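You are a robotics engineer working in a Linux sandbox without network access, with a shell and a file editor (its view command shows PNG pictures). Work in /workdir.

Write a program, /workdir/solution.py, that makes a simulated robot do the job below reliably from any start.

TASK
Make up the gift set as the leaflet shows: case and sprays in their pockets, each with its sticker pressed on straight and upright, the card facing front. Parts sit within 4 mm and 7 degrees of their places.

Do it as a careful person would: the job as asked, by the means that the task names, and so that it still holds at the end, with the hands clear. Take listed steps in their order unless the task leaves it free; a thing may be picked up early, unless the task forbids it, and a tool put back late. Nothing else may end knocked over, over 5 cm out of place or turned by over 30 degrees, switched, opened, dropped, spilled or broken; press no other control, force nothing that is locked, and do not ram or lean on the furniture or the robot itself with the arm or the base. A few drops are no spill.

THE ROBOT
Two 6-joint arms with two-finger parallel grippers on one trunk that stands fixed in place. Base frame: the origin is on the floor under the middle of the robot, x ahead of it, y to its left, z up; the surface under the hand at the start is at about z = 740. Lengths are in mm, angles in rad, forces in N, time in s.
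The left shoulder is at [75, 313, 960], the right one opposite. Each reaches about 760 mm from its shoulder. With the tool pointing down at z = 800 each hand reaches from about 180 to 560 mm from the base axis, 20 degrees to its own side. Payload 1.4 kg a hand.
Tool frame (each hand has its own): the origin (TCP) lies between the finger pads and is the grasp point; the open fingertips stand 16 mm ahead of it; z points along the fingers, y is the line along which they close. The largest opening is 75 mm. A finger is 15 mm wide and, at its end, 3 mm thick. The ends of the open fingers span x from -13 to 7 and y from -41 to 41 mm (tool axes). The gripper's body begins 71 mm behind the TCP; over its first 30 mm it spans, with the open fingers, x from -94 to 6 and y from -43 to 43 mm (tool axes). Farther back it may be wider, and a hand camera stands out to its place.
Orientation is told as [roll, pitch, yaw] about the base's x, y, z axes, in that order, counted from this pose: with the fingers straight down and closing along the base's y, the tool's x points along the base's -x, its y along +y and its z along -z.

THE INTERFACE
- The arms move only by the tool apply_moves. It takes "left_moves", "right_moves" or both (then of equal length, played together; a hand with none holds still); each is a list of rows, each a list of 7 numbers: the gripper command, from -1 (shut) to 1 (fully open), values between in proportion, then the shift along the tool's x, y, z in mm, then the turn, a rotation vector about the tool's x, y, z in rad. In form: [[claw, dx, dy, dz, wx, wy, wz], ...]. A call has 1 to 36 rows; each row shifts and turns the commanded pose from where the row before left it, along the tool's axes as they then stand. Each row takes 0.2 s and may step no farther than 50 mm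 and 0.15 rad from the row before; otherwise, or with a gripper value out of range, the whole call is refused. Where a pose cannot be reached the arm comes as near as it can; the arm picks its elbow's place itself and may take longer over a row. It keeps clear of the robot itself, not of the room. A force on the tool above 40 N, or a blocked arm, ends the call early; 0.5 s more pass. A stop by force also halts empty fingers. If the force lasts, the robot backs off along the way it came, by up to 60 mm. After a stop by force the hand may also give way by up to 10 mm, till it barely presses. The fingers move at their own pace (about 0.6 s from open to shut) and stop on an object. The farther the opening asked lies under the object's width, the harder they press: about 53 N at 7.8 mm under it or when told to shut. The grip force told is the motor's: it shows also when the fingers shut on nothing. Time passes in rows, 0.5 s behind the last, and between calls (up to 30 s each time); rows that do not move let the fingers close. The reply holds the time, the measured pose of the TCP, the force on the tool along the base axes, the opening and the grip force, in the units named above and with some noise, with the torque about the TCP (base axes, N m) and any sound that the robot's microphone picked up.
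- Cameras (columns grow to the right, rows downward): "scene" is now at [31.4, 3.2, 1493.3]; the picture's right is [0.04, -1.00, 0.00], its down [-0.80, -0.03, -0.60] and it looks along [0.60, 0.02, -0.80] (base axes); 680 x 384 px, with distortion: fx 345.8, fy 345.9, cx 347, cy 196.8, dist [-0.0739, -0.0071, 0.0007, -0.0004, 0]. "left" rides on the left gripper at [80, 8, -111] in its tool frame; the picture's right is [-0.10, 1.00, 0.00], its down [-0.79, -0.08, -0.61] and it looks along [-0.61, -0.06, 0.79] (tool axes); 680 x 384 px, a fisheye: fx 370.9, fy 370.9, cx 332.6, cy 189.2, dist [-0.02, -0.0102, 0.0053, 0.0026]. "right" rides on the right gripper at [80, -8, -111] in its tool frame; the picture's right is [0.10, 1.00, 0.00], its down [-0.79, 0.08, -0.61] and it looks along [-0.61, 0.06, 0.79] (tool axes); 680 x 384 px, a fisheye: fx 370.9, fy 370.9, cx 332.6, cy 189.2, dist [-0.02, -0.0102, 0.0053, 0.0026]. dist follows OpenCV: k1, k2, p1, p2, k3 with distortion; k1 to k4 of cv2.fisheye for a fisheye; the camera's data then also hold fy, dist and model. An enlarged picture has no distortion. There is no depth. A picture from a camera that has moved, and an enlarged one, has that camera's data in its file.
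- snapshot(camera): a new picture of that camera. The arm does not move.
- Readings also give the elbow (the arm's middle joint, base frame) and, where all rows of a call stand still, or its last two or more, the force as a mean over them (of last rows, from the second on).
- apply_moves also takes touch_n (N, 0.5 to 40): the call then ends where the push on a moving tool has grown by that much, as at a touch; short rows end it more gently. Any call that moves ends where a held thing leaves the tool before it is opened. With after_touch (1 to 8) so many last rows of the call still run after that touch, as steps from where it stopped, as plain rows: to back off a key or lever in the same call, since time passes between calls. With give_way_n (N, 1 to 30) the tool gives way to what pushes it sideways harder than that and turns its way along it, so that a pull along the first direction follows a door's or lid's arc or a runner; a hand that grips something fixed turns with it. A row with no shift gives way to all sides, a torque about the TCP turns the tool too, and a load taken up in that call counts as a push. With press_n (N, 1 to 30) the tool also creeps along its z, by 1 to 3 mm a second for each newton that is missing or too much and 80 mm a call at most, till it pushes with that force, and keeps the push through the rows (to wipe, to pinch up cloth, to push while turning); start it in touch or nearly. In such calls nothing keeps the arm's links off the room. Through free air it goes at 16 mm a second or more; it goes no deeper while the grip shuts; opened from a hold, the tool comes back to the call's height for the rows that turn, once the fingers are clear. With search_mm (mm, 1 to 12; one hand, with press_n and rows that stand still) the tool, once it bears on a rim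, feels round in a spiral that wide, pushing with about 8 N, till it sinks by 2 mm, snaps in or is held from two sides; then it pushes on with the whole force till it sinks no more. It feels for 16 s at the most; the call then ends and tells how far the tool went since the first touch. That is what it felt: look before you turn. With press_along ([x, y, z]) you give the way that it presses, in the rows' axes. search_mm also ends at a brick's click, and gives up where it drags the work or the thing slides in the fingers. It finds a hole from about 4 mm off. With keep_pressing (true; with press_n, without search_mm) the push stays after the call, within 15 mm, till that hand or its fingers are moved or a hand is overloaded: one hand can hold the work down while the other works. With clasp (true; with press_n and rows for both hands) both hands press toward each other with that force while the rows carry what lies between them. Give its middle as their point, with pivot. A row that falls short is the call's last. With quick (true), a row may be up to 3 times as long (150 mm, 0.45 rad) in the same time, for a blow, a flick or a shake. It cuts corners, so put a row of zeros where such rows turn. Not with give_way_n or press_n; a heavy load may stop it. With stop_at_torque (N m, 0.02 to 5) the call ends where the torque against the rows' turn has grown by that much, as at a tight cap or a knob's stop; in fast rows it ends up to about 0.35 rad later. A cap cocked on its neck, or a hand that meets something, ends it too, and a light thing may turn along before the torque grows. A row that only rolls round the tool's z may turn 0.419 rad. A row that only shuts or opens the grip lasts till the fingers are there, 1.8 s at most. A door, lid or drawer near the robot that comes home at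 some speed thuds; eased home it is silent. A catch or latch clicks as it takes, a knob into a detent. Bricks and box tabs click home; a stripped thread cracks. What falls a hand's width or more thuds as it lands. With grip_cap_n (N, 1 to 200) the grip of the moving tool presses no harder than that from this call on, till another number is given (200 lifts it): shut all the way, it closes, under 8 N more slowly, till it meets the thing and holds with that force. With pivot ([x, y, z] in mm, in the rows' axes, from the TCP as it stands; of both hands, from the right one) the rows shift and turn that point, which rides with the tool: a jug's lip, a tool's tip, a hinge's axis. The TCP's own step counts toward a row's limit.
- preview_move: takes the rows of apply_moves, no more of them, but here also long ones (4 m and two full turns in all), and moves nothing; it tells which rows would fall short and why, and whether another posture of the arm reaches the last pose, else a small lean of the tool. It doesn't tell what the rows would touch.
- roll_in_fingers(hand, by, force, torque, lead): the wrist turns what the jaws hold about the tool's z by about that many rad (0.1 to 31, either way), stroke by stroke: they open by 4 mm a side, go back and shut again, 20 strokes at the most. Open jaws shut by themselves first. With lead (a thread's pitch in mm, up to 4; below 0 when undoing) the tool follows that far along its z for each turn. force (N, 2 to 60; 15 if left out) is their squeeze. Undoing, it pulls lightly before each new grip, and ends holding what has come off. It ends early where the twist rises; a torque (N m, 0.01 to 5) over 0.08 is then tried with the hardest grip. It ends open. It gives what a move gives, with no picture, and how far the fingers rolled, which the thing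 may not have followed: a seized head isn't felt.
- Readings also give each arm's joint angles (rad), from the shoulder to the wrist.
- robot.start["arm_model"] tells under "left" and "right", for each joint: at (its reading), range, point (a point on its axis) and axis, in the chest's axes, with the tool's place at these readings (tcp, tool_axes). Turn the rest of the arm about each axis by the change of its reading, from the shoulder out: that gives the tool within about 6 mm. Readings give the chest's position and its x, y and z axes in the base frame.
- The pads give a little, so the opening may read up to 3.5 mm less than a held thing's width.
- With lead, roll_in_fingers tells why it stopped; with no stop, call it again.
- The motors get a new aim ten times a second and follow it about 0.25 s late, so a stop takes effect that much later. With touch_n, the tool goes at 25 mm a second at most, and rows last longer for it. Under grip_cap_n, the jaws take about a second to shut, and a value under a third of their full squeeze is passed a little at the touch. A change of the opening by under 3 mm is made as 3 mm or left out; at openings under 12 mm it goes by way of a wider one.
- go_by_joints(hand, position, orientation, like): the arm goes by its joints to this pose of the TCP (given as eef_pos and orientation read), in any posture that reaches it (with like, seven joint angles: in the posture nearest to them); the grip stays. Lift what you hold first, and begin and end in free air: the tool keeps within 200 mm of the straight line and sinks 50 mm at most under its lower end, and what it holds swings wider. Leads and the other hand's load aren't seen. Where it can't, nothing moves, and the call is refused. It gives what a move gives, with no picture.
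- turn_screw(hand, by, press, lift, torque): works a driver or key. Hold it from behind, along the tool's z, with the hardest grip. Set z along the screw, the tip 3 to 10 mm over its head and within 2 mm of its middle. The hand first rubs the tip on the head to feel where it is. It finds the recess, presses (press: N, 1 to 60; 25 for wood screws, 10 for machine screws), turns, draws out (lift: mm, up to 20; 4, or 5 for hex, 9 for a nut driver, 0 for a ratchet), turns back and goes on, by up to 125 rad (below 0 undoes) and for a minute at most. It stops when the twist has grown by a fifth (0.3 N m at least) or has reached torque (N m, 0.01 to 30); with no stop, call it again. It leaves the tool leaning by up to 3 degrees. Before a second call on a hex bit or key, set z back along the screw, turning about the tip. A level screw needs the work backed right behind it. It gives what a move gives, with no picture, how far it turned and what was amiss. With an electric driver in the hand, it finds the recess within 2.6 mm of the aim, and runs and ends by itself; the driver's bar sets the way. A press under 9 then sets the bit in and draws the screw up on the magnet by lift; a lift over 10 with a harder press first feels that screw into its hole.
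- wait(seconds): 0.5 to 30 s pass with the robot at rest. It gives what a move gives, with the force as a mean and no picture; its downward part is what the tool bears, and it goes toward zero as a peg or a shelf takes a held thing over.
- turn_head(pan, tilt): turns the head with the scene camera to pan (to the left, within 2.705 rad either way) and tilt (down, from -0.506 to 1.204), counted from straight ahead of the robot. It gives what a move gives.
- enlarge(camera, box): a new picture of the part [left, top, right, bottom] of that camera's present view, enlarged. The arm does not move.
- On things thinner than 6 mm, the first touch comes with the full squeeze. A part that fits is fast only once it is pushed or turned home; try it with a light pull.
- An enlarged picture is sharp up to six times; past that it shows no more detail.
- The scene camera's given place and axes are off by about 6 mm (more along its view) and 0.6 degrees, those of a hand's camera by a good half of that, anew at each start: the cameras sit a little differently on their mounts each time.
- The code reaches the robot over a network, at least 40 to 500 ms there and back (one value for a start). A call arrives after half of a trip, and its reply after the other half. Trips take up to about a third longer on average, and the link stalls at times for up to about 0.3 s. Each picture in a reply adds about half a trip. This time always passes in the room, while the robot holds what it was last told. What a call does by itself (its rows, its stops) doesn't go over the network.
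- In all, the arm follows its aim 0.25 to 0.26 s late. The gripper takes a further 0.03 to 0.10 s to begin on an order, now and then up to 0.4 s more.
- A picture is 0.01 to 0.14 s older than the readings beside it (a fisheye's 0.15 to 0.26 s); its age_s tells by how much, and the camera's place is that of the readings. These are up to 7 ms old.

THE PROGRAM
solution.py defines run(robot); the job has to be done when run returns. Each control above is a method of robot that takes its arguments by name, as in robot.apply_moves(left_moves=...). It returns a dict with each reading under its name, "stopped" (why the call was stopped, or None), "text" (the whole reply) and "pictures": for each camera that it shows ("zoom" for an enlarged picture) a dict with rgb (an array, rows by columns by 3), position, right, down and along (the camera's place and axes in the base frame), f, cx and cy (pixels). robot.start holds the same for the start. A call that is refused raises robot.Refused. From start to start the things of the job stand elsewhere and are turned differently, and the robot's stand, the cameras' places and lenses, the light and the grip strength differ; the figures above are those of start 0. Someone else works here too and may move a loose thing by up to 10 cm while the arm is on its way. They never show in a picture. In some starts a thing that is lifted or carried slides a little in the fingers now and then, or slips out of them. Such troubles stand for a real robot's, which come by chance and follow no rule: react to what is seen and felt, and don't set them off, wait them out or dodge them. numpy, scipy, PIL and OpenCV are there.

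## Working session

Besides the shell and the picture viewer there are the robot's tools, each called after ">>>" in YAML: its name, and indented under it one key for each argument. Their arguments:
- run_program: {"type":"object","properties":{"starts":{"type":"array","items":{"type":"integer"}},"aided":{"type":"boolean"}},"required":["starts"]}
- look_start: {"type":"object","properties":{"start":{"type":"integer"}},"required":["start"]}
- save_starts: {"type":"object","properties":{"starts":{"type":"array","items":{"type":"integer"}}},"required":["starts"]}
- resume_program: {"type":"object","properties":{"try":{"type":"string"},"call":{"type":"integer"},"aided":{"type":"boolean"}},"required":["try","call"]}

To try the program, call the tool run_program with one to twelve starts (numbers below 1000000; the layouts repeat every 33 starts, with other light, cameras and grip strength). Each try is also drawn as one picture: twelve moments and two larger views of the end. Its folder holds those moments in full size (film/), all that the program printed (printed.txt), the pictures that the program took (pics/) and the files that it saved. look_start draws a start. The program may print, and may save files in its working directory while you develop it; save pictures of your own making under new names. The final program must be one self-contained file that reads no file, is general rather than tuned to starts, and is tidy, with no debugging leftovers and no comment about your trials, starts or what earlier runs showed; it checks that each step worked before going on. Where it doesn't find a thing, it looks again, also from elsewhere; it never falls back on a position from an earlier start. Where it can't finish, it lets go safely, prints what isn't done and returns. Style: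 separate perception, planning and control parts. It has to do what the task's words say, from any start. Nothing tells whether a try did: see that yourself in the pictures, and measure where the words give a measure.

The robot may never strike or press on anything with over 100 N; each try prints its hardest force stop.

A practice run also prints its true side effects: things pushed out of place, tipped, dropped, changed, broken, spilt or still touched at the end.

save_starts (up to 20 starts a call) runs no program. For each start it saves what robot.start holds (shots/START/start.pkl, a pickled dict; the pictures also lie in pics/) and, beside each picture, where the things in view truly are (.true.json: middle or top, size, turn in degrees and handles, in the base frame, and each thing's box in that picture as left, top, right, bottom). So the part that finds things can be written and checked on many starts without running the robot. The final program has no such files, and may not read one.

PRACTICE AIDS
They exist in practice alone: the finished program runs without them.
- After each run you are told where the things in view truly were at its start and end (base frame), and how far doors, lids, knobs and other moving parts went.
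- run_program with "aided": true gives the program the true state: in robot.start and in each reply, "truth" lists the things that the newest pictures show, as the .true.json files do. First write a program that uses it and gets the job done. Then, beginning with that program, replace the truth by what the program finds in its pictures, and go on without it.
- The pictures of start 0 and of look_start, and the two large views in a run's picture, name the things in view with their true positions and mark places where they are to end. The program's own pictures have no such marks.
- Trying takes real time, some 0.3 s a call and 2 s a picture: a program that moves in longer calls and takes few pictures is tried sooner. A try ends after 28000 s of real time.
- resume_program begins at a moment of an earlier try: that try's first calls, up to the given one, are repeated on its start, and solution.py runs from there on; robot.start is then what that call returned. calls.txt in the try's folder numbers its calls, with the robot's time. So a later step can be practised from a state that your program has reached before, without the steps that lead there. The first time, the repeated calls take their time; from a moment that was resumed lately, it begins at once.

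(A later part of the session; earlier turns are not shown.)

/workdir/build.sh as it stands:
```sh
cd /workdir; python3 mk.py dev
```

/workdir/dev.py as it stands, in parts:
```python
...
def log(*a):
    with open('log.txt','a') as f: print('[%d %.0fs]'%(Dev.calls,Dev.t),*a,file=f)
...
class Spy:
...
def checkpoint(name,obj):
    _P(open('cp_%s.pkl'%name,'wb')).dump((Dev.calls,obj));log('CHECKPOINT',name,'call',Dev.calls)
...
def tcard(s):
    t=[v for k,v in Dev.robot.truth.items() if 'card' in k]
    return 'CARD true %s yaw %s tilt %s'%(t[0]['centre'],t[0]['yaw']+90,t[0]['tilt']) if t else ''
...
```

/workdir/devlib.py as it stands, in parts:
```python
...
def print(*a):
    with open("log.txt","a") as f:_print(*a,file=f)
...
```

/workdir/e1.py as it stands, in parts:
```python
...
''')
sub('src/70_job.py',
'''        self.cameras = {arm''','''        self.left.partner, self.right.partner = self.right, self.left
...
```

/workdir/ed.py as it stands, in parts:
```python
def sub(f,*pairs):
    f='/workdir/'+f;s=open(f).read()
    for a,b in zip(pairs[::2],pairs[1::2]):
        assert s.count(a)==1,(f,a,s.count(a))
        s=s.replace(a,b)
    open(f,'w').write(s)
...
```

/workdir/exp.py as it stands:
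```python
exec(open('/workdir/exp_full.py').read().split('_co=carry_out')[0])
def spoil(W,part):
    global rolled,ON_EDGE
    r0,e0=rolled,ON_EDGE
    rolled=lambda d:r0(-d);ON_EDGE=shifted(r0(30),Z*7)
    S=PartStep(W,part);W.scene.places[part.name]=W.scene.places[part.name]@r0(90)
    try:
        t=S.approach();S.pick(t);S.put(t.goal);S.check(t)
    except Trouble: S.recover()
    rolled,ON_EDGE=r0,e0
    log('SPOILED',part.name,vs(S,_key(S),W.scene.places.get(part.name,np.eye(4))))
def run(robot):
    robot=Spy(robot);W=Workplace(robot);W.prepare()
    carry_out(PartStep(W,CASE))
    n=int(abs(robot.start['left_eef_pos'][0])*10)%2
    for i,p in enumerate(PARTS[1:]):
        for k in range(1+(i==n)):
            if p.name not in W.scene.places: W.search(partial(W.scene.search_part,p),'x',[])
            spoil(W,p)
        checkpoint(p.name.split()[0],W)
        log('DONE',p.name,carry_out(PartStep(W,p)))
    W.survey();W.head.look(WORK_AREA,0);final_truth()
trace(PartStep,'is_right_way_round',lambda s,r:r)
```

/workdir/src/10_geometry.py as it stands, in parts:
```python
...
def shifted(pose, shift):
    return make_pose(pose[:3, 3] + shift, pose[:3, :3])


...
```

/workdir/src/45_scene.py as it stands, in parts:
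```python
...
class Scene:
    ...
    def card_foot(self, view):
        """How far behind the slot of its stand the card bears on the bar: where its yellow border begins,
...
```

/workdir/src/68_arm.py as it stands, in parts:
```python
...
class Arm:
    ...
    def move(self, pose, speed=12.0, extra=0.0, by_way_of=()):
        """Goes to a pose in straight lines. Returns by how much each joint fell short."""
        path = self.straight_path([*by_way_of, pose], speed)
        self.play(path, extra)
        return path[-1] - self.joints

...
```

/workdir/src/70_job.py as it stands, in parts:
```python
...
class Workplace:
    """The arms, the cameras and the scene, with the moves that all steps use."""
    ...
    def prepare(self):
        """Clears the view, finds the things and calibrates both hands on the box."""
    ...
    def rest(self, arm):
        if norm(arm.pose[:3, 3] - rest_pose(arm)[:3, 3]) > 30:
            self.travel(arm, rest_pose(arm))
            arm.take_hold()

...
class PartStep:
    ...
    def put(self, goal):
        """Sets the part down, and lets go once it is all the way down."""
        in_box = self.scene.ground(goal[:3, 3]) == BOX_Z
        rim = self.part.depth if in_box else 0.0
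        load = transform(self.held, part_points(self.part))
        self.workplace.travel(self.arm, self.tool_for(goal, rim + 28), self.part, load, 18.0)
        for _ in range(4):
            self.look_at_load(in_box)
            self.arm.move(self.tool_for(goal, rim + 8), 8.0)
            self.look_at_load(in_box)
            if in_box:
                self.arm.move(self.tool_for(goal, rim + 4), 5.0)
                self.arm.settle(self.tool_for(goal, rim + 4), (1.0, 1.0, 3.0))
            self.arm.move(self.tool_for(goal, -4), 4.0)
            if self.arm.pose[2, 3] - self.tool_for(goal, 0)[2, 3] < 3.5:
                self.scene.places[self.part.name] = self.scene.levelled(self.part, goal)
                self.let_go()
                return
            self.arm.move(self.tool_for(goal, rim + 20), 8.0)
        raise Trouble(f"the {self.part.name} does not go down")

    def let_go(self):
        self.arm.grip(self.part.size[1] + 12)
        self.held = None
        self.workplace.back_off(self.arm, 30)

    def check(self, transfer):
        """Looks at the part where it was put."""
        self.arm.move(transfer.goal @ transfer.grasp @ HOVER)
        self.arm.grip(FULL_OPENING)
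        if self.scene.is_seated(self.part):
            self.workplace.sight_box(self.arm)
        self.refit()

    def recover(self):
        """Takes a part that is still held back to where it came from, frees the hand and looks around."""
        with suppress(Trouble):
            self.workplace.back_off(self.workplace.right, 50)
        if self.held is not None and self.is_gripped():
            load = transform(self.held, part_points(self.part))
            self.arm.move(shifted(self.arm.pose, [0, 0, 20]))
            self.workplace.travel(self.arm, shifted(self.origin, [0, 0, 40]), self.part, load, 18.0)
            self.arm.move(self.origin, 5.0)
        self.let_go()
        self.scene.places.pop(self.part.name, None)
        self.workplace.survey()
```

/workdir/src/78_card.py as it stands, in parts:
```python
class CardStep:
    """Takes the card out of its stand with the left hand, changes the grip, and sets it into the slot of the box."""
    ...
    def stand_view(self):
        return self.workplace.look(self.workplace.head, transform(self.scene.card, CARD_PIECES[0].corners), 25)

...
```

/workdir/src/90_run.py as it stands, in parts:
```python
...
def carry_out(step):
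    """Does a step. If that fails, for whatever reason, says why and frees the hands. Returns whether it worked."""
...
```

```bash
cd /workdir; awk '$1>=276' runs/080_start7274/moves.txt | cut -c1-200; grep -E "^\[(27[6-9]|28[0-9]) " runs/080_start7274/log.txt | cut -c1-220; cat src/25_kinematics.py | sed -n 1,149p
```

```text
276 l put to [479.8 276.  787.8] len 19.0 err [-1.9 -0.6 -5.4] [-0.6  0.2  0.2]deg F [-4.1  3.6  1.4] gap 33.2
278 l put to [479.8 276.3 775.5] len 7.0 err [-0.1 -0.   0.7] [-0.2  0.3  0.2]deg F [-8.8  6.3  3.6] gap 33.2
280 l back_off to [475.7 251.7 793.4] len 30.0 err [-0.1 -0.7 -0.4] [-0.  -0.  -0.3]deg F [-5.3  4.3  2.1] gap 46.2
281 l check to [441.5 206.1 819.7] len 62.4 err [ 0.6 -0.3 -0.6] [ 0.1 -0.1 -0.2]deg F [ 4.6 -1.5 -4.9] gap 46.2
286 r back_off to [ 458.6 -196.3  938.7] len 50.0 err [-0.5 -0.2  0.3] [-0.2 -0.1  0.1]deg F [-1.1  1.1 -2.2] gap 74.9
[276 521s] > PartStep look_at_load
[277 521s]  fit 87 look_at_load v [109] sup 0.89 seen 0.77 d [-0.1 -0.3  0.1] [-0.4  0.2  0.2]deg -> [489.7 288.3 774.3] rpy[-31.    0.5   1. ]
[277 521s]    look_at_load TRUE [-10.1 235.5   6. ] yaw 1 tilt 31 | believed [-12.2 234.1   2.3] rpy[-31.    0.5   0.4] held [-9.4 -0.1 16.7] rpy[  90.1  -10.1 -179.9]
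[278 524s] > PartStep let_go
[282 532s] > PartStep refit
[283 532s]  fit 88 fit_part v [110] sup 0.51 seen 1.00 d [-12.6 -15.3   0.1] [0.7 2.2 0.3]deg -> [479.2 274.  765.1] rpy[0.7 2.2 0.9]
[285 532s]  fit 89 fit_part v [112] sup 0.43 seen 0.97 d [-0.8 -0.3 -4.7] [ 0.2  3.1 -0.6]deg -> [547.4 255.8 760.3] rpy[ 3.1 -0.3 91.1]
[285 532s] TROUBLE the pink spray is no longer where it was
[285 532s] > PartStep recover
[286 540s] > PartStep let_go
[287 541s] TROUBLE a pose is out of reach
[287 541s] DONE pink spray False
# ---------------------------------------------------------------------------
# What is known beforehand: the arms' kinematics, and what their readings miss
# ---------------------------------------------------------------------------

class Chain:
    """The kinematics of one arm."""

    USED = [0, 1, 3, 4, 5, 6]
    POSTURES = [[0.0, 0.7, 1.7, 0.7, 1.57, 0.0], [0.4, 1.0, 1.5, 0.0, 1.57, 1.5], [0.4, 1.0, 1.5, 0.0, 1.57, -1.5]]
    LEAST_ELBOW = 0.35

    def __init__(self, model, chest):
        self.home = np.array(model["at"])[self.USED]
        self.low, self.high = np.array(model["range"])[self.USED].T
        self.low[2] = max(self.low[2], self.LEAST_ELBOW)
        self.points = np.array(model["point"])[self.USED] + chest
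        self.axes = np.array([unit(axis) for axis in np.array(model["axis"])[self.USED]])
        axes = Rotation.from_matrix(np.array(model["tool_axes"]).T).as_matrix()
        self.tool = make_pose(np.array(model["tcp"]) + chest, axes)

    def frames(self, joints):
        """The tool's pose, and a point and the direction of each joint's axis."""
        turned, shift = np.eye(3), np.zeros(3)
        points, axes = np.empty((6, 3)), np.empty((6, 3))
        for i, angle in enumerate(joints - self.home):
            points[i], axes[i] = turned @ self.points[i] + shift, turned @ self.axes[i]
            turned = turned @ rotation(self.axes[i] * angle)
            shift = points[i] - turned @ self.points[i]
        return make_pose(shift, turned) @ self.tool, points, axes

    def pose(self, joints):
        return self.frames(joints)[0]

    def jacobian(self, joints, point=None):
        pose, points, axes = self.frames(joints)
        return np.vstack([np.cross(axes, (pose[:3, 3] if point is None else point) - points).T, axes.T])

    def follow(self, pose, joints, rounds=40):
        """The joint angles for a pose, found from nearby ones, and the miss in mm."""
        weights = np.array([1, 1, 1, 200, 200, 200.0])
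        for _ in range(rounds):
            now, points, axes = self.frames(joints)
            turn = cv2.Rodrigues(pose[:3, :3] @ now[:3, :3].T)[0].ravel()
            miss = np.concatenate([pose[:3, 3] - now[:3, 3], turn]) * weights
            if norm(miss) < 0.03:
                break
            jacobian = np.vstack([np.cross(axes, now[:3, 3] - points).T, axes.T]) * weights[:, None]
            step = np.linalg.solve(jacobian.T @ jacobian + 25 * np.eye(6), jacobian.T @ miss)
            joints = np.clip(joints + step * min(1, 0.4 / np.abs(step).max()), self.low, self.high)
        return joints, norm(miss)

    def solve(self, pose):
        """The joint angles for a pose, or None if it is out of reach."""
        for posture in self.POSTURES:
            joints, miss = self.follow(pose, np.array(posture), 25)
            if miss < 0.5:
                return joints
        return None

    def leeway(self, joints):
        """How far the joint that is nearest to a stop is from it."""
        return min((joints - self.low).min(), (self.high - joints).min())

    def loads(self, joints):
        """The torque of the arm's own weight on each joint, less its usual value (N m)."""
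        pose, points, axes = self.frames(joints)
        places = np.vstack([points[2:], transform(pose, [-35, 0, -85])])
        masses = np.array([1.3, 0.65, 0.4, 0.4, 0.7])
        torques = [axes[i] @ np.cross(masses[max(i - 1, 0):] @ (places[max(i - 1, 0):] - points[i]), -Z)
                   for i in range(6)]
        return np.array(torques) * 0.00981 - [0, 9.0, 5.8, 0.8, 0, 0]


class Calibration:
    """A Kalman filter for how the true arm differs from its readings: by an offset, a play
    and a sag in each joint, a rest that changes as the joint moves, and a shift of the whole."""

    PLAY, REST, SHIFT = slice(6, 12), slice(18, 24), slice(24, 27)
    USUAL_PLAY = np.array([3.6, 1.0, 1.0, 1.3, 2.3, 2.3]) * 1e-3
    USUAL_SAG = np.array([0.0, 0.7, 0.7, 7.0, 7.0, 0.0]) * 1e-3
    OFFSET_SPREAD = np.array([13.0, 13.0, 13.0, 38.0, 38.0, 38.0]) * 1e-3
    PLAY_SPREAD = np.array([0.5, 0.4, 0.4, 0.6, 0.5, 0.8]) * 1e-3
    SAG_SPREAD = np.array([0.1, 0.7, 1.5, 4.0, 8.0, 0.1]) * 1e-3
    REST_SPREAD = np.array([2.5, 2.0, 2.5, 4.0, 4.0, 4.0]) * 1e-3
    SHIFT_SPREAD = np.array([13.0, 7.0, 1.0])

    def __init__(self, chain):
        self.chain = chain
        self.state = np.concatenate([np.zeros(6), self.USUAL_PLAY, self.USUAL_SAG, np.zeros(9)])
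        spread = np.concatenate([self.OFFSET_SPREAD, self.PLAY_SPREAD, self.SAG_SPREAD,
                                 self.REST_SPREAD, self.SHIFT_SPREAD])
        self.covariance = np.diag(spread ** 2)
        self.flank = np.zeros(6)

    def moved(self, change):
        """Takes in a move of the joints, which takes up their play and renews the rest."""
        self.flank = np.clip(self.flank + change / np.maximum(self.state[self.PLAY], 1e-3), -1, 1)
        kept = np.ones(27)
        kept[self.REST] = np.exp(-np.maximum(np.abs(change) - 0.001, 0) / 0.4)
        self.state *= kept
        self.covariance *= np.outer(kept, kept)
        self.covariance[self.REST, self.REST] += np.diag((1 - kept[self.REST] ** 2) * self.REST_SPREAD ** 2)

    def effects(self, joints, flank):
        """The matrix that turns the state into joint errors."""
        return np.hstack([np.eye(6), -np.diag(flank), np.diag(self.chain.loads(joints)), np.eye(6), np.zeros((6, 3))])

    def true_joints(self, joints):
        return joints + self.effects(joints, self.flank) @ self.state

    def pose(self, joints):
        """The tool's true pose at these readings."""
        return shifted(self.chain.pose(self.true_joints(joints)), self.state[self.SHIFT])

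    def reach(self, pose):
        """The readings at which the tool has about this pose, or None if it is out of reach."""
        goal = self.chain.solve(shifted(pose, -self.state[self.SHIFT]))
        return None if goal is None else goal - self.effects(goal, np.zeros(6)) @ self.state

    def joints_for(self, pose, joints):
        """The readings at which the tool truly has the pose, coming from the given ones."""
        now = self.true_joints(joints)
        pose = shifted(pose, -self.state[self.SHIFT])
        goal, miss = self.chain.follow(pose, now)
        if miss > 3:
            goal = self.chain.solve(pose)
        if goal is None:
            raise Trouble("a pose is out of reach")
        flank = np.where(np.abs(goal - now) > 0.0015, np.sign(goal - now), self.flank)
        return goal - self.effects(goal, flank) @ self.state

    def sensitivity(self, joints, point):
        """How the state moves the hand, as a twist about the point."""
        point = point - self.state[self.SHIFT]
        matrix = self.chain.jacobian(self.true_joints(joints), point) @ self.effects(joints, self.flank)
        matrix[:3, self.SHIFT] = np.eye(3)
        return matrix

    def doubt(self, joints, point):
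        """The covariance of the hand's pose, as a twist about the point."""
        matrix = self.sensitivity(joints, point)
        return matrix @ self.covariance @ matrix.T + np.diag([0.2] * 3 + [0.002] * 3) ** 2

    def correct(self, joints, point, twist, covariance):
        """Takes in a fit that began from `doubt` and found the hand off by this twist."""
        doubt = self.doubt(joints, point)
        gain = self.covariance @ self.sensitivity(joints, point).T @ np.linalg.inv(doubt)
        self.state += gain @ twist
        self.covariance -= gain @ (doubt - covariance) @ gain.T
```

```bash
cd /workdir; cat > e3.py <<'EOF'
from ed import *
sub('src/70_job.py','''        """Looks at the part where it was put."""
''','''        """Looks at the part where it was put. One that was left to tip over has to be searched for."""
        if transfer.goal[2, 2] < 0.95:
            self.workplace.rest(self.arm)
            del self.scene.places[self.part.name]
            return
''','''        self.let_go()
        self.scene.places.pop(self.part.name, None)
''','''        with suppress(Trouble):
            self.let_go()
        self.scene.places.pop(self.part.name, None)
''')
EOF
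python e3.py
cat > exp_slip.py <<'EOF'
def slide_clear(self):
    for _ in range(4):
        foot = self.scene.card_foot(self.stand_view())
        if not 1.5 < foot < 8.4: break
        self.arm.move(shifted(self.arm.pose, X * (10.0 - foot)), 2.0)
    return foot
CardStep.slide_clear=slide_clear
def run(robot):
    robot=Spy(robot);W=Workplace(robot);W.prepare();S=CardStep(W);checkpoint('card',W)
    log('DONE',carry_out(S));log('END',tcard(S))
EOF
cp exp_slip.py exp.py; sh build.sh; cat cardsum.sh; python -c "print([(n,n%33) for n in range(7294,7314)])"
```

```text
for r in runs/$1*; do echo -n "${r#runs/} "; grep -E "RAISED|draw_out|take_up|PLAN|TROUBLE.*(card|left the)" $r/log.txt | sed -n "/PLAN/,\$p" | sed -E 's/^\[[0-9]+ [0-9]+s\] //; s/> CardStep draw_out/D/; s/> CardStep take_up/T/; s/RAISED ([-0-9.]+) CARD true \[([0-9]+).0, [0-9.]+, ([0-9]+).0\] yaw [-0-9.]+ tilt ([0-9]+)/\1(\2,\3,\4)/; s/PLAN tilt ([0-9]+).*/t\1/; s/TROUBLE.*left the.*/!/; s/TROUBLE the card //' | tr '\n' ' ' | cut -c1-260; done
[(7294, 1), (7295, 2), (7296, 3), (7297, 4), (7298, 5), (7299, 6), (7300, 7), (7301, 8), (7302, 9), (7303, 10), (7304, 11), (7305, 12), (7306, 13), (7307, 14), (7308, 15), (7309, 16), (7310, 17), (7311, 18), (7312, 19), (7313, 20)]
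```

>>> run_program:
  starts: [7294,7295,7296,7298,7299,7302,7303,7307,7308,7309,7311,7312]
  aided: true

```text
start 7294: the program ran to its end; ended at 191 s after 121 calls; force stops 0; side effects: none; picture: runs/081_start7294/film.png
truly, at the start (base frame, mm): yellow mask case middle [490.0, 142.0, 759.0], turned -88.0 degrees; pink pocket spray middle [480.0, 334.0, 765.0], turned 9.0 degrees; blue pocket spray middle [496.0, 219.0, 765.0], turned -86.0 degrees; navy sticker middle [556.0, -310.0, 814.0], turned -90.0 degrees; green sticker middle [543.0, -370.0, 814.0], turned -90.0 degrees; orange sticker middle [543.0, -250.0, 814.0], turned -90.0 degrees; yellow greeting card middle [628.0, 240.0, 811.0], turned -90.0 degrees; pen pot middle [-15.0, 580.0, 799.0], turned 180.0 degrees; sticker peel block middle [572.0, -310.0, 781.0], turned -90.0 degrees
truly, at the end (base frame, mm): yellow mask case middle [490.0, 142.0, 759.0], turned -88.0 degrees; pink pocket spray middle [480.0, 334.0, 765.0], turned 9.0 degrees; blue pocket spray middle [496.0, 219.0, 765.0], turned -86.0 degrees; navy sticker middle [556.0, -310.0, 814.0], turned -90.0 degrees; green sticker middle [543.0, -370.0, 814.0], turned -90.0 degrees; orange sticker middle [543.0, -250.0, 814.0], turned -90.0 degrees; yellow greeting card middle [565.0, -45.0, 814.0], turned -90.0 degrees; sticker peel block middle [572.0, -310.0, 781.0], turned -90.0 degrees; gift box middle [499.0, -45.0, 760.0], turned -90.0 degrees; gift set board middle [545.0, -45.0, 753.0], turned -90.0 degrees; pen pot middle [-15.0, 580.0, 799.0], turned 180.0 degrees; gift set leaflet middle [807.0, -84.0, 873.0], turned -89.0 degrees

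start 7295: the program ran to its end; ended at 205 s after 130 calls; force stops 0; side effects: none; picture: runs/081_start7295/film.png
truly, at the start (base frame, mm): yellow mask case middle [490.0, 242.0, 759.0], turned -88.0 degrees; pink pocket spray middle [517.0, 426.0, 765.0], turned -17.0 degrees; blue pocket spray middle [496.0, 319.0, 765.0], turned -86.0 degrees; navy sticker middle [556.0, -210.0, 814.0], turned -90.0 degrees; green sticker middle [543.0, -270.0, 814.0], turned -90.0 degrees; orange sticker middle [543.0, -150.0, 814.0], turned -90.0 degrees; yellow greeting card middle [628.0, 340.0, 811.0], turned -90.0 degrees; pen pot middle [-15.0, 680.0, 799.0], turned 180.0 degrees; sticker peel block middle [572.0, -210.0, 781.0], turned -90.0 degrees
truly, at the end (base frame, mm): yellow mask case middle [490.0, 242.0, 759.0], turned -88.0 degrees; pink pocket spray middle [517.0, 426.0, 765.0], turned -17.0 degrees; blue pocket spray middle [496.0, 319.0, 765.0], turned -86.0 degrees; navy sticker middle [556.0, -210.0, 814.0], turned -90.0 degrees; green sticker middle [543.0, -270.0, 814.0], turned -90.0 degrees; orange sticker middle [543.0, -150.0, 814.0], turned -90.0 degrees; yellow greeting card middle [563.0, 56.0, 814.0], turned -90.0 degrees; sticker peel block middle [572.0, -210.0, 781.0], turned -90.0 degrees; gift box middle [499.0, 55.0, 760.0], turned -90.0 degrees; gift set board middle [545.0, 55.0, 753.0], turned -90.0 degrees; pen pot middle [-15.0, 680.0, 799.0], turned 180.0 degrees; gift set leaflet middle [813.0, -4.0, 873.0], turned -91.0 degrees

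start 7296: the program ran to its end; ended at 152 s after 107 calls; force stops 0; side effects: none; picture: runs/081_start7296/film.png
truly, at the start (base frame, mm): yellow mask case middle [490.0, 192.0, 759.0], turned -88.0 degrees; pink pocket spray middle [499.0, 347.0, 765.0], turned -95.0 degrees; blue pocket spray middle [496.0, 269.0, 765.0], turned -86.0 degrees; navy sticker middle [556.0, -260.0, 814.0], turned -90.0 degrees; green sticker middle [543.0, -320.0, 814.0], turned -90.0 degrees; orange sticker middle [543.0, -200.0, 814.0], turned -90.0 degrees; yellow greeting card middle [628.0, 290.0, 811.0], turned -90.0 degrees; gift box middle [500.0, 5.0, 760.0], turned -90.0 degrees; sticker peel block middle [572.0, -260.0, 781.0], turned -90.0 degrees; gift set board middle [545.0, 5.0, 753.0], turned -90.0 degrees
truly, at the end (base frame, mm): yellow mask case middle [490.0, 192.0, 759.0], turned -88.0 degrees; pink pocket spray middle [499.0, 347.0, 765.0], turned -95.0 degrees; blue pocket spray middle [496.0, 269.0, 765.0], turned -86.0 degrees; navy sticker middle [556.0, -260.0, 814.0], turned -90.0 degrees; green sticker middle [543.0, -320.0, 814.0], turned -90.0 degrees; orange sticker middle [543.0, -200.0, 814.0], turned -90.0 degrees; yellow greeting card middle [564.0, 5.0, 814.0], turned -90.0 degrees; sticker peel block middle [572.0, -260.0, 781.0], turned -90.0 degrees; gift box middle [500.0, 5.0, 760.0], turned -90.0 degrees; gift set board middle [545.0, 5.0, 753.0], turned -90.0 degrees; pen pot middle [-15.0, 630.0, 799.0], turned 180.0 degrees; gift set leaflet middle [820.0, 50.0, 873.0], turned -88.0 degrees

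start 7298: the program ran to its end; ended at 191 s after 128 calls; force stops 0; side effects: none; picture: runs/081_start7298/film.png
truly, at the start (base frame, mm): yellow mask case middle [490.0, 142.0, 759.0], turned -88.0 degrees; pink pocket spray middle [503.0, 337.0, 765.0], turned 28.0 degrees; blue pocket spray middle [496.0, 219.0, 765.0], turned -86.0 degrees; navy sticker middle [556.0, -310.0, 814.0], turned -90.0 degrees; green sticker middle [543.0, -370.0, 814.0], turned -90.0 degrees; orange sticker middle [543.0, -250.0, 814.0], turned -90.0 degrees; yellow greeting card middle [628.0, 240.0, 811.0], turned -90.0 degrees; pen pot middle [-15.0, 580.0, 799.0], turned 180.0 degrees; sticker peel block middle [572.0, -310.0, 781.0], turned -90.0 degrees
truly, at the end (base frame, mm): yellow mask case middle [490.0, 142.0, 759.0], turned -88.0 degrees; pink pocket spray middle [503.0, 337.0, 765.0], turned 28.0 degrees; blue pocket spray middle [496.0, 219.0, 765.0], turned -86.0 degrees; navy sticker middle [556.0, -310.0, 814.0], turned -90.0 degrees; green sticker middle [543.0, -370.0, 814.0], turned -90.0 degrees; orange sticker middle [543.0, -250.0, 814.0], turned -90.0 degrees; yellow greeting card middle [564.0, -44.0, 814.0], turned -90.0 degrees; sticker peel block middle [572.0, -310.0, 781.0], turned -90.0 degrees; gift box middle [500.0, -45.0, 760.0], turned -90.0 degrees; gift set board middle [545.0, -45.0, 753.0], turned -90.0 degrees; pen pot middle [-15.0, 580.0, 799.0], turned 180.0 degrees; gift set leaflet middle [811.0, -62.0, 873.0], turned -89.0 degrees

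start 7299: the program ran to its end; ended at 223 s after 129 calls; force stops 0; side effects: none; picture: runs/081_start7299/film.png
truly, at the start (base frame, mm): yellow mask case middle [490.0, 142.0, 759.0], turned -88.0 degrees; pink pocket spray middle [499.0, 297.0, 765.0], turned -95.0 degrees; blue pocket spray middle [496.0, 219.0, 765.0], turned -86.0 degrees; navy sticker middle [556.0, -310.0, 814.0], turned -90.0 degrees; green sticker middle [543.0, -370.0, 814.0], turned -90.0 degrees; orange sticker middle [543.0, -250.0, 814.0], turned -90.0 degrees; yellow greeting card middle [628.0, 240.0, 811.0], turned -90.0 degrees; gift box middle [500.0, -45.0, 760.0], turned -90.0 degrees; gift set board middle [545.0, -45.0, 753.0], turned -90.0 degrees; sticker peel block middle [572.0, -310.0, 781.0], turned -90.0 degrees
truly, at the end (base frame, mm): yellow mask case middle [490.0, 142.0, 759.0], turned -88.0 degrees; pink pocket spray middle [500.0, 297.0, 765.0], turned -95.0 degrees; blue pocket spray middle [496.0, 219.0, 765.0], turned -86.0 degrees; navy sticker middle [556.0, -310.0, 814.0], turned -90.0 degrees; green sticker middle [543.0, -370.0, 814.0], turned -90.0 degrees; orange sticker middle [543.0, -250.0, 814.0], turned -90.0 degrees; yellow greeting card middle [561.0, -44.0, 814.0], turned -90.0 degrees; sticker peel block middle [572.0, -310.0, 781.0], turned -90.0 degrees; gift box middle [500.0, -45.0, 760.0], turned -90.0 degrees; gift set board middle [545.0, -45.0, 753.0], turned -90.0 degrees; pen pot middle [-15.0, 580.0, 799.0], turned 180.0 degrees; gift set leaflet middle [827.0, -71.0, 873.0], turned -88.0 degrees

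start 7302: the program ran to its end; ended at 174 s after 107 calls; force stops 0; side effects: none; picture: runs/081_start7302/film.png
truly, at the start (base frame, mm): yellow mask case middle [490.0, 192.0, 759.0], turned -88.0 degrees; pink pocket spray middle [499.0, 347.0, 765.0], turned -95.0 degrees; blue pocket spray middle [496.0, 269.0, 765.0], turned -86.0 degrees; navy sticker middle [556.0, -260.0, 814.0], turned -90.0 degrees; green sticker middle [543.0, -320.0, 814.0], turned -90.0 degrees; orange sticker middle [543.0, -200.0, 814.0], turned -90.0 degrees; yellow greeting card middle [628.0, 290.0, 811.0], turned -90.0 degrees; pen pot middle [-15.0, 630.0, 799.0], turned 180.0 degrees; sticker peel block middle [572.0, -260.0, 781.0], turned -90.0 degrees
truly, at the end (base frame, mm): yellow mask case middle [490.0, 192.0, 759.0], turned -88.0 degrees; pink pocket spray middle [499.0, 347.0, 765.0], turned -95.0 degrees; blue pocket spray middle [496.0, 269.0, 765.0], turned -86.0 degrees; navy sticker middle [556.0, -260.0, 814.0], turned -90.0 degrees; green sticker middle [543.0, -320.0, 814.0], turned -90.0 degrees; orange sticker middle [543.0, -200.0, 814.0], turned -90.0 degrees; yellow greeting card middle [566.0, 5.0, 814.0], turned -90.0 degrees; sticker peel block middle [572.0, -260.0, 781.0], turned -90.0 degrees; gift box middle [500.0, 4.0, 760.0], turned -90.0 degrees; gift set board middle [545.0, 5.0, 753.0], turned -90.0 degrees; pen pot middle [-15.0, 630.0, 799.0], turned 180.0 degrees

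start 7303: the program ran to its end; ended at 184 s after 119 calls; force stops 0; side effects: none; picture: runs/081_start7303/film.png
truly, at the start (base frame, mm): yellow mask case middle [490.0, 242.0, 759.0], turned -88.0 degrees; pink pocket spray middle [470.0, 401.0, 765.0], turned 97.0 degrees; blue pocket spray middle [496.0, 319.0, 765.0], turned -86.0 degrees; navy sticker middle [556.0, -210.0, 814.0], turned -90.0 degrees; green sticker middle [543.0, -270.0, 814.0], turned -90.0 degrees; orange sticker middle [543.0, -150.0, 814.0], turned -90.0 degrees; yellow greeting card middle [628.0, 340.0, 811.0], turned -90.0 degrees; pen pot middle [-15.0, 680.0, 799.0], turned 180.0 degrees; sticker peel block middle [572.0, -210.0, 781.0], turned -90.0 degrees
truly, at the end (base frame, mm): yellow mask case middle [490.0, 242.0, 759.0], turned -88.0 degrees; pink pocket spray middle [470.0, 401.0, 765.0], turned 97.0 degrees; blue pocket spray middle [496.0, 319.0, 765.0], turned -86.0 degrees; navy sticker middle [556.0, -210.0, 814.0], turned -90.0 degrees; green sticker middle [543.0, -270.0, 814.0], turned -90.0 degrees; orange sticker middle [543.0, -150.0, 814.0], turned -90.0 degrees; yellow greeting card middle [562.0, 54.0, 814.0], turned -90.0 degrees; sticker peel block middle [572.0, -210.0, 781.0], turned -90.0 degrees; gift box middle [500.0, 55.0, 760.0], turned -90.0 degrees; gift set board middle [545.0, 55.0, 753.0], turned -90.0 degrees; pen pot middle [-15.0, 680.0, 799.0], turned 180.0 degrees; gift set leaflet middle [811.0, 48.0, 873.0], turned -88.0 degrees

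start 7307: the program ran to its end; ended at 171 s after 116 calls; force stops 0; side effects: none; picture: runs/081_start7307/film.png
truly, at the start (base frame, mm): yellow mask case middle [490.0, 242.0, 759.0], turned -88.0 degrees; pink pocket spray middle [514.0, 420.0, 765.0], turned 20.0 degrees; blue pocket spray middle [496.0, 319.0, 765.0], turned -86.0 degrees; navy sticker middle [556.0, -210.0, 814.0], turned -90.0 degrees; green sticker middle [543.0, -270.0, 814.0], turned -90.0 degrees; orange sticker middle [543.0, -150.0, 814.0], turned -90.0 degrees; yellow greeting card middle [628.0, 340.0, 811.0], turned -90.0 degrees; pen pot middle [-15.0, 680.0, 799.0], turned 180.0 degrees; sticker peel block middle [572.0, -210.0, 781.0], turned -90.0 degrees
truly, at the end (base frame, mm): yellow mask case middle [490.0, 242.0, 759.0], turned -88.0 degrees; pink pocket spray middle [514.0, 420.0, 765.0], turned 20.0 degrees; blue pocket spray middle [496.0, 319.0, 765.0], turned -86.0 degrees; navy sticker middle [556.0, -210.0, 814.0], turned -90.0 degrees; green sticker middle [543.0, -270.0, 814.0], turned -90.0 degrees; orange sticker middle [543.0, -150.0, 814.0], turned -90.0 degrees; yellow greeting card middle [563.0, 54.0, 814.0], turned -90.0 degrees; sticker peel block middle [572.0, -210.0, 781.0], turned -90.0 degrees; gift box middle [500.0, 55.0, 760.0], turned -90.0 degrees; gift set board middle [545.0, 55.0, 753.0], turned -90.0 degrees; pen pot middle [-15.0, 680.0, 799.0], turned 180.0 degrees; gift set leaflet middle [816.0, -6.0, 873.0], turned -87.0 degrees

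start 7308: the program ran to its end; ended at 205 s after 140 calls; force stops 0; side effects: none; picture: runs/081_start7308/film.png
truly, at the start (base frame, mm): yellow mask case middle [490.0, 192.0, 759.0], turned -88.0 degrees; pink pocket spray middle [499.0, 347.0, 765.0], turned -95.0 degrees; blue pocket spray middle [496.0, 269.0, 765.0], turned -86.0 degrees; navy sticker middle [556.0, -260.0, 814.0], turned -90.0 degrees; green sticker middle [543.0, -320.0, 814.0], turned -90.0 degrees; orange sticker middle [543.0, -200.0, 814.0], turned -90.0 degrees; yellow greeting card middle [628.0, 290.0, 811.0], turned -90.0 degrees; pen pot middle [-15.0, 630.0, 799.0], turned 180.0 degrees; sticker peel block middle [572.0, -260.0, 781.0], turned -90.0 degrees
truly, at the end (base frame, mm): yellow mask case middle [490.0, 192.0, 759.0], turned -88.0 degrees; pink pocket spray middle [500.0, 347.0, 765.0], turned -95.0 degrees; blue pocket spray middle [496.0, 269.0, 765.0], turned -86.0 degrees; navy sticker middle [556.0, -260.0, 814.0], turned -90.0 degrees; green sticker middle [543.0, -320.0, 814.0], turned -90.0 degrees; orange sticker middle [543.0, -200.0, 814.0], turned -90.0 degrees; yellow greeting card middle [564.0, 4.0, 814.0], turned -90.0 degrees; sticker peel block middle [572.0, -260.0, 781.0], turned -90.0 degrees; gift box middle [500.0, 5.0, 760.0], turned -90.0 degrees; gift set board middle [545.0, 5.0, 753.0], turned -90.0 degrees; pen pot middle [-15.0, 630.0, 799.0], turned 180.0 degrees; gift set leaflet middle [821.0, 3.0, 873.0], turned -93.0 degrees

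start 7309: the program ran to its end; ended at 178 s after 120 calls; force stops 0; side effects: none; picture: runs/081_start7309/film.png
truly, at the start (base frame, mm): yellow mask case middle [490.0, 142.0, 759.0], turned -88.0 degrees; pink pocket spray middle [499.0, 297.0, 765.0], turned -95.0 degrees; blue pocket spray middle [496.0, 219.0, 765.0], turned -86.0 degrees; navy sticker middle [556.0, -310.0, 814.0], turned -90.0 degrees; green sticker middle [543.0, -370.0, 814.0], turned -90.0 degrees; orange sticker middle [543.0, -250.0, 814.0], turned -90.0 degrees; yellow greeting card middle [628.0, 240.0, 811.0], turned -90.0 degrees; pen pot middle [-15.0, 580.0, 799.0], turned 180.0 degrees; sticker peel block middle [572.0, -310.0, 781.0], turned -90.0 degrees; marker pen middle [-70.0, 710.0, 759.0], turned -172.0 degrees
truly, at the end (base frame, mm): yellow mask case middle [490.0, 142.0, 759.0], turned -88.0 degrees; pink pocket spray middle [499.0, 297.0, 765.0], turned -95.0 degrees; blue pocket spray middle [496.0, 219.0, 765.0], turned -86.0 degrees; navy sticker middle [556.0, -310.0, 814.0], turned -90.0 degrees; green sticker middle [543.0, -370.0, 814.0], turned -90.0 degrees; orange sticker middle [543.0, -250.0, 814.0], turned -90.0 degrees; yellow greeting card middle [565.0, -46.0, 814.0], turned -90.0 degrees; sticker peel block middle [572.0, -310.0, 781.0], turned -90.0 degrees; gift box middle [501.0, -45.0, 760.0], turned -90.0 degrees; gift set board middle [545.0, -45.0, 753.0], turned -90.0 degrees; pen pot middle [-15.0, 580.0, 799.0], turned 180.0 degrees; gift set leaflet middle [809.0, -15.0, 873.0], turned -90.0 degrees

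start 7311: the program ran to its end; ended at 153 s after 106 calls; force stops 0; side effects: none; picture: runs/081_start7311/film.png
truly, at the start (base frame, mm): yellow mask case middle [490.0, 192.0, 759.0], turned -88.0 degrees; pink pocket spray middle [515.0, 381.0, 765.0], turned 15.0 degrees; blue pocket spray middle [496.0, 269.0, 765.0], turned -86.0 degrees; navy sticker middle [556.0, -260.0, 814.0], turned -90.0 degrees; green sticker middle [543.0, -320.0, 814.0], turned -90.0 degrees; orange sticker middle [543.0, -200.0, 814.0], turned -90.0 degrees; yellow greeting card middle [627.0, 290.0, 811.0], turned -90.0 degrees; pen pot middle [-15.0, 630.0, 799.0], turned 180.0 degrees; sticker peel block middle [572.0, -260.0, 781.0], turned -90.0 degrees
truly, at the end (base frame, mm): yellow mask case middle [490.0, 192.0, 759.0], turned -88.0 degrees; pink pocket spray middle [515.0, 381.0, 765.0], turned 15.0 degrees; blue pocket spray middle [496.0, 269.0, 765.0], turned -86.0 degrees; navy sticker middle [556.0, -260.0, 814.0], turned -90.0 degrees; green sticker middle [543.0, -320.0, 814.0], turned -90.0 degrees; orange sticker middle [543.0, -200.0, 814.0], turned -90.0 degrees; yellow greeting card middle [563.0, 4.0, 814.0], turned -90.0 degrees; sticker peel block middle [572.0, -260.0, 781.0], turned -90.0 degrees; gift box middle [500.0, 5.0, 760.0], turned -90.0 degrees; gift set board middle [545.0, 5.0, 753.0], turned -90.0 degrees; pen pot middle [-15.0, 630.0, 799.0], turned 180.0 degrees; gift set leaflet middle [825.0, -60.0, 873.0], turned -92.0 degrees

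start 7312: the program ran to its end; ended at 221 s after 128 calls; force stops 0; side effects: none; picture: runs/081_start7312/film.png
truly, at the start (base frame, mm): yellow mask case middle [490.0, 242.0, 759.0], turned -88.0 degrees; pink pocket spray middle [506.0, 426.0, 765.0], turned 33.0 degrees; blue pocket spray middle [496.0, 319.0, 765.0], turned -86.0 degrees; navy sticker middle [556.0, -210.0, 814.0], turned -90.0 degrees; green sticker middle [543.0, -270.0, 814.0], turned -90.0 degrees; orange sticker middle [543.0, -150.0, 814.0], turned -90.0 degrees; yellow greeting card middle [628.0, 340.0, 811.0], turned -90.0 degrees; pen pot middle [-15.0, 680.0, 799.0], turned 180.0 degrees; sticker peel block middle [572.0, -210.0, 781.0], turned -90.0 degrees
truly, at the end (base frame, mm): yellow mask case middle [490.0, 242.0, 759.0], turned -88.0 degrees; pink pocket spray middle [506.0, 426.0, 765.0], turned 33.0 degrees; blue pocket spray middle [496.0, 319.0, 765.0], turned -86.0 degrees; navy sticker middle [556.0, -210.0, 814.0], turned -90.0 degrees; green sticker middle [543.0, -270.0, 814.0], turned -90.0 degrees; orange sticker middle [543.0, -150.0, 814.0], turned -90.0 degrees; yellow greeting card middle [563.0, 54.0, 814.0], turned -90.0 degrees; sticker peel block middle [572.0, -210.0, 781.0], turned -90.0 degrees; gift box middle [500.0, 54.0, 760.0], turned -90.0 degrees; gift set board middle [545.0, 55.0, 753.0], turned -90.0 degrees; pen pot middle [-15.0, 680.0, 799.0], turned 180.0 degrees; gift set leaflet middle [821.0, 35.0, 873.0], turned -92.0 degrees
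```

```bash
cd /workdir; for r in runs/081_*; do echo -n "${r#runs/081_start} "; grep -E "RAISED|draw_out|take_up|TROUBLE|  look_at_load" $r/log.txt | sed -E 's/^\[[0-9]+ [0-9]+s\] //; s/> CardStep draw_out/D/; s/> CardStep take_up/T/; s/RAISED ([-0-9.]+) CARD true \[([0-9]+).0, [0-9.]+, ([0-9]+).0\] yaw ([-0-9.]+) tilt ([0-9]+)/\1(\3,y\4,t\5)/; s/.*look_at_load.*tip in card/L/; s/TROUBLE.*left the.*/!/; s/TROUBLE the card //' | head -9| tr '\n' ' ' | tr -s ' '| cut -c1-230; echo; done; grep -h -m1 " fit .*look_at_load" runs/081_*/log.txt | wc -l
```

```text
7294 D 2.75(827,y0.0,t2) 5.0(827,y0.0,t5) 9.5(827,y0.0,t5) T 10.0(823,y0.0,t21) 10.0(823,y0.0,t21) L [ 0.8 1. 63.9] L [-1.3 45.9 67.6] 

7295 D 0.0(811,y0.0,t4) D 4.75(827,y0.0,t4) 5.0(827,y0.0,t6) 6.25(827,y0.0,t8) 7.25(826,y0.0,t9) T 10.0(820,y0.0,t28) 

7296 D 7.75(827,y1.0,t3) 7.75(827,y1.0,t3) 7.75(827,y1.0,t3) 7.75(827,y1.0,t4) T 8.0(824,y0.0,t20) 8.0(824,y0.0,t20) L [ 0.4 1. 65.4] 

7298 D 0.0(811,y0.0,t4) D 8.25(827,y0.0,t5) 8.25(827,y0.0,t5) 8.25(827,y0.0,t5) 8.25(827,y0.0,t5) T 8.25(824,y0.0,t19) 

7299 D 0.0(811,y0.0,t2) D 0.0(811,y0.0,t5) D ! 0.0(811,y0.0,t4) D 7.5(827,y0.0,t6) 

7302 D 6.5(827,y3.0,t2) 7.25(827,y3.0,t5) 8.0(827,y2.0,t6) 8.75(827,y1.0,t6) T 9.0(823,y1.0,t21) 9.0(823,y1.0,t21) L [-2.1 -1.1 68. ] 

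7303 D 0.0(811,y0.0,t5) D 8.75(827,y0.0,t1) T 10.0(823,y0.0,t22) 10.0(823,y0.0,t22) L [-1.3 -0.1 50.4] is not seen in the fingers 

7307 D 0.0(812,y0.0,t6) D ! 0.0(811,y0.0,t1) D 9.75(827,y0.0,t1) T 10.0(823,y0.0,t22) 

7308 D 0.0(811,y0.0,t4) D 0.0(811,y0.0,t4) D 0.0(812,y0.0,t5) D ! 0.0(811,y0.0,t3) 

7309 D 5.75(827,y0.0,t2) 6.0(827,y0.0,t4) 6.5(827,y1.0,t5) 7.25(827,y1.0,t5) T 7.5(824,y1.0,t19) 7.5(824,y1.0,t19) L [ 0.7 1.9 66.3] 

7311 D 5.75(827,y0.0,t2) 6.0(827,y0.0,t5) 7.5(827,y0.0,t6) 8.5(827,y0.0,t7) T 9.0(824,y0.0,t20) 9.0(824,y0.0,t20) L [-1.4 1. 66.5] 

7312 D 6.5(827,y3.0,t3) -0.5(816,y0.0,t7) D 8.0(827,y0.0,t4) 8.0(827,y0.0,t4) 8.0(827,y0.0,t4) 8.25(827,y0.0,t4) T 

0
```

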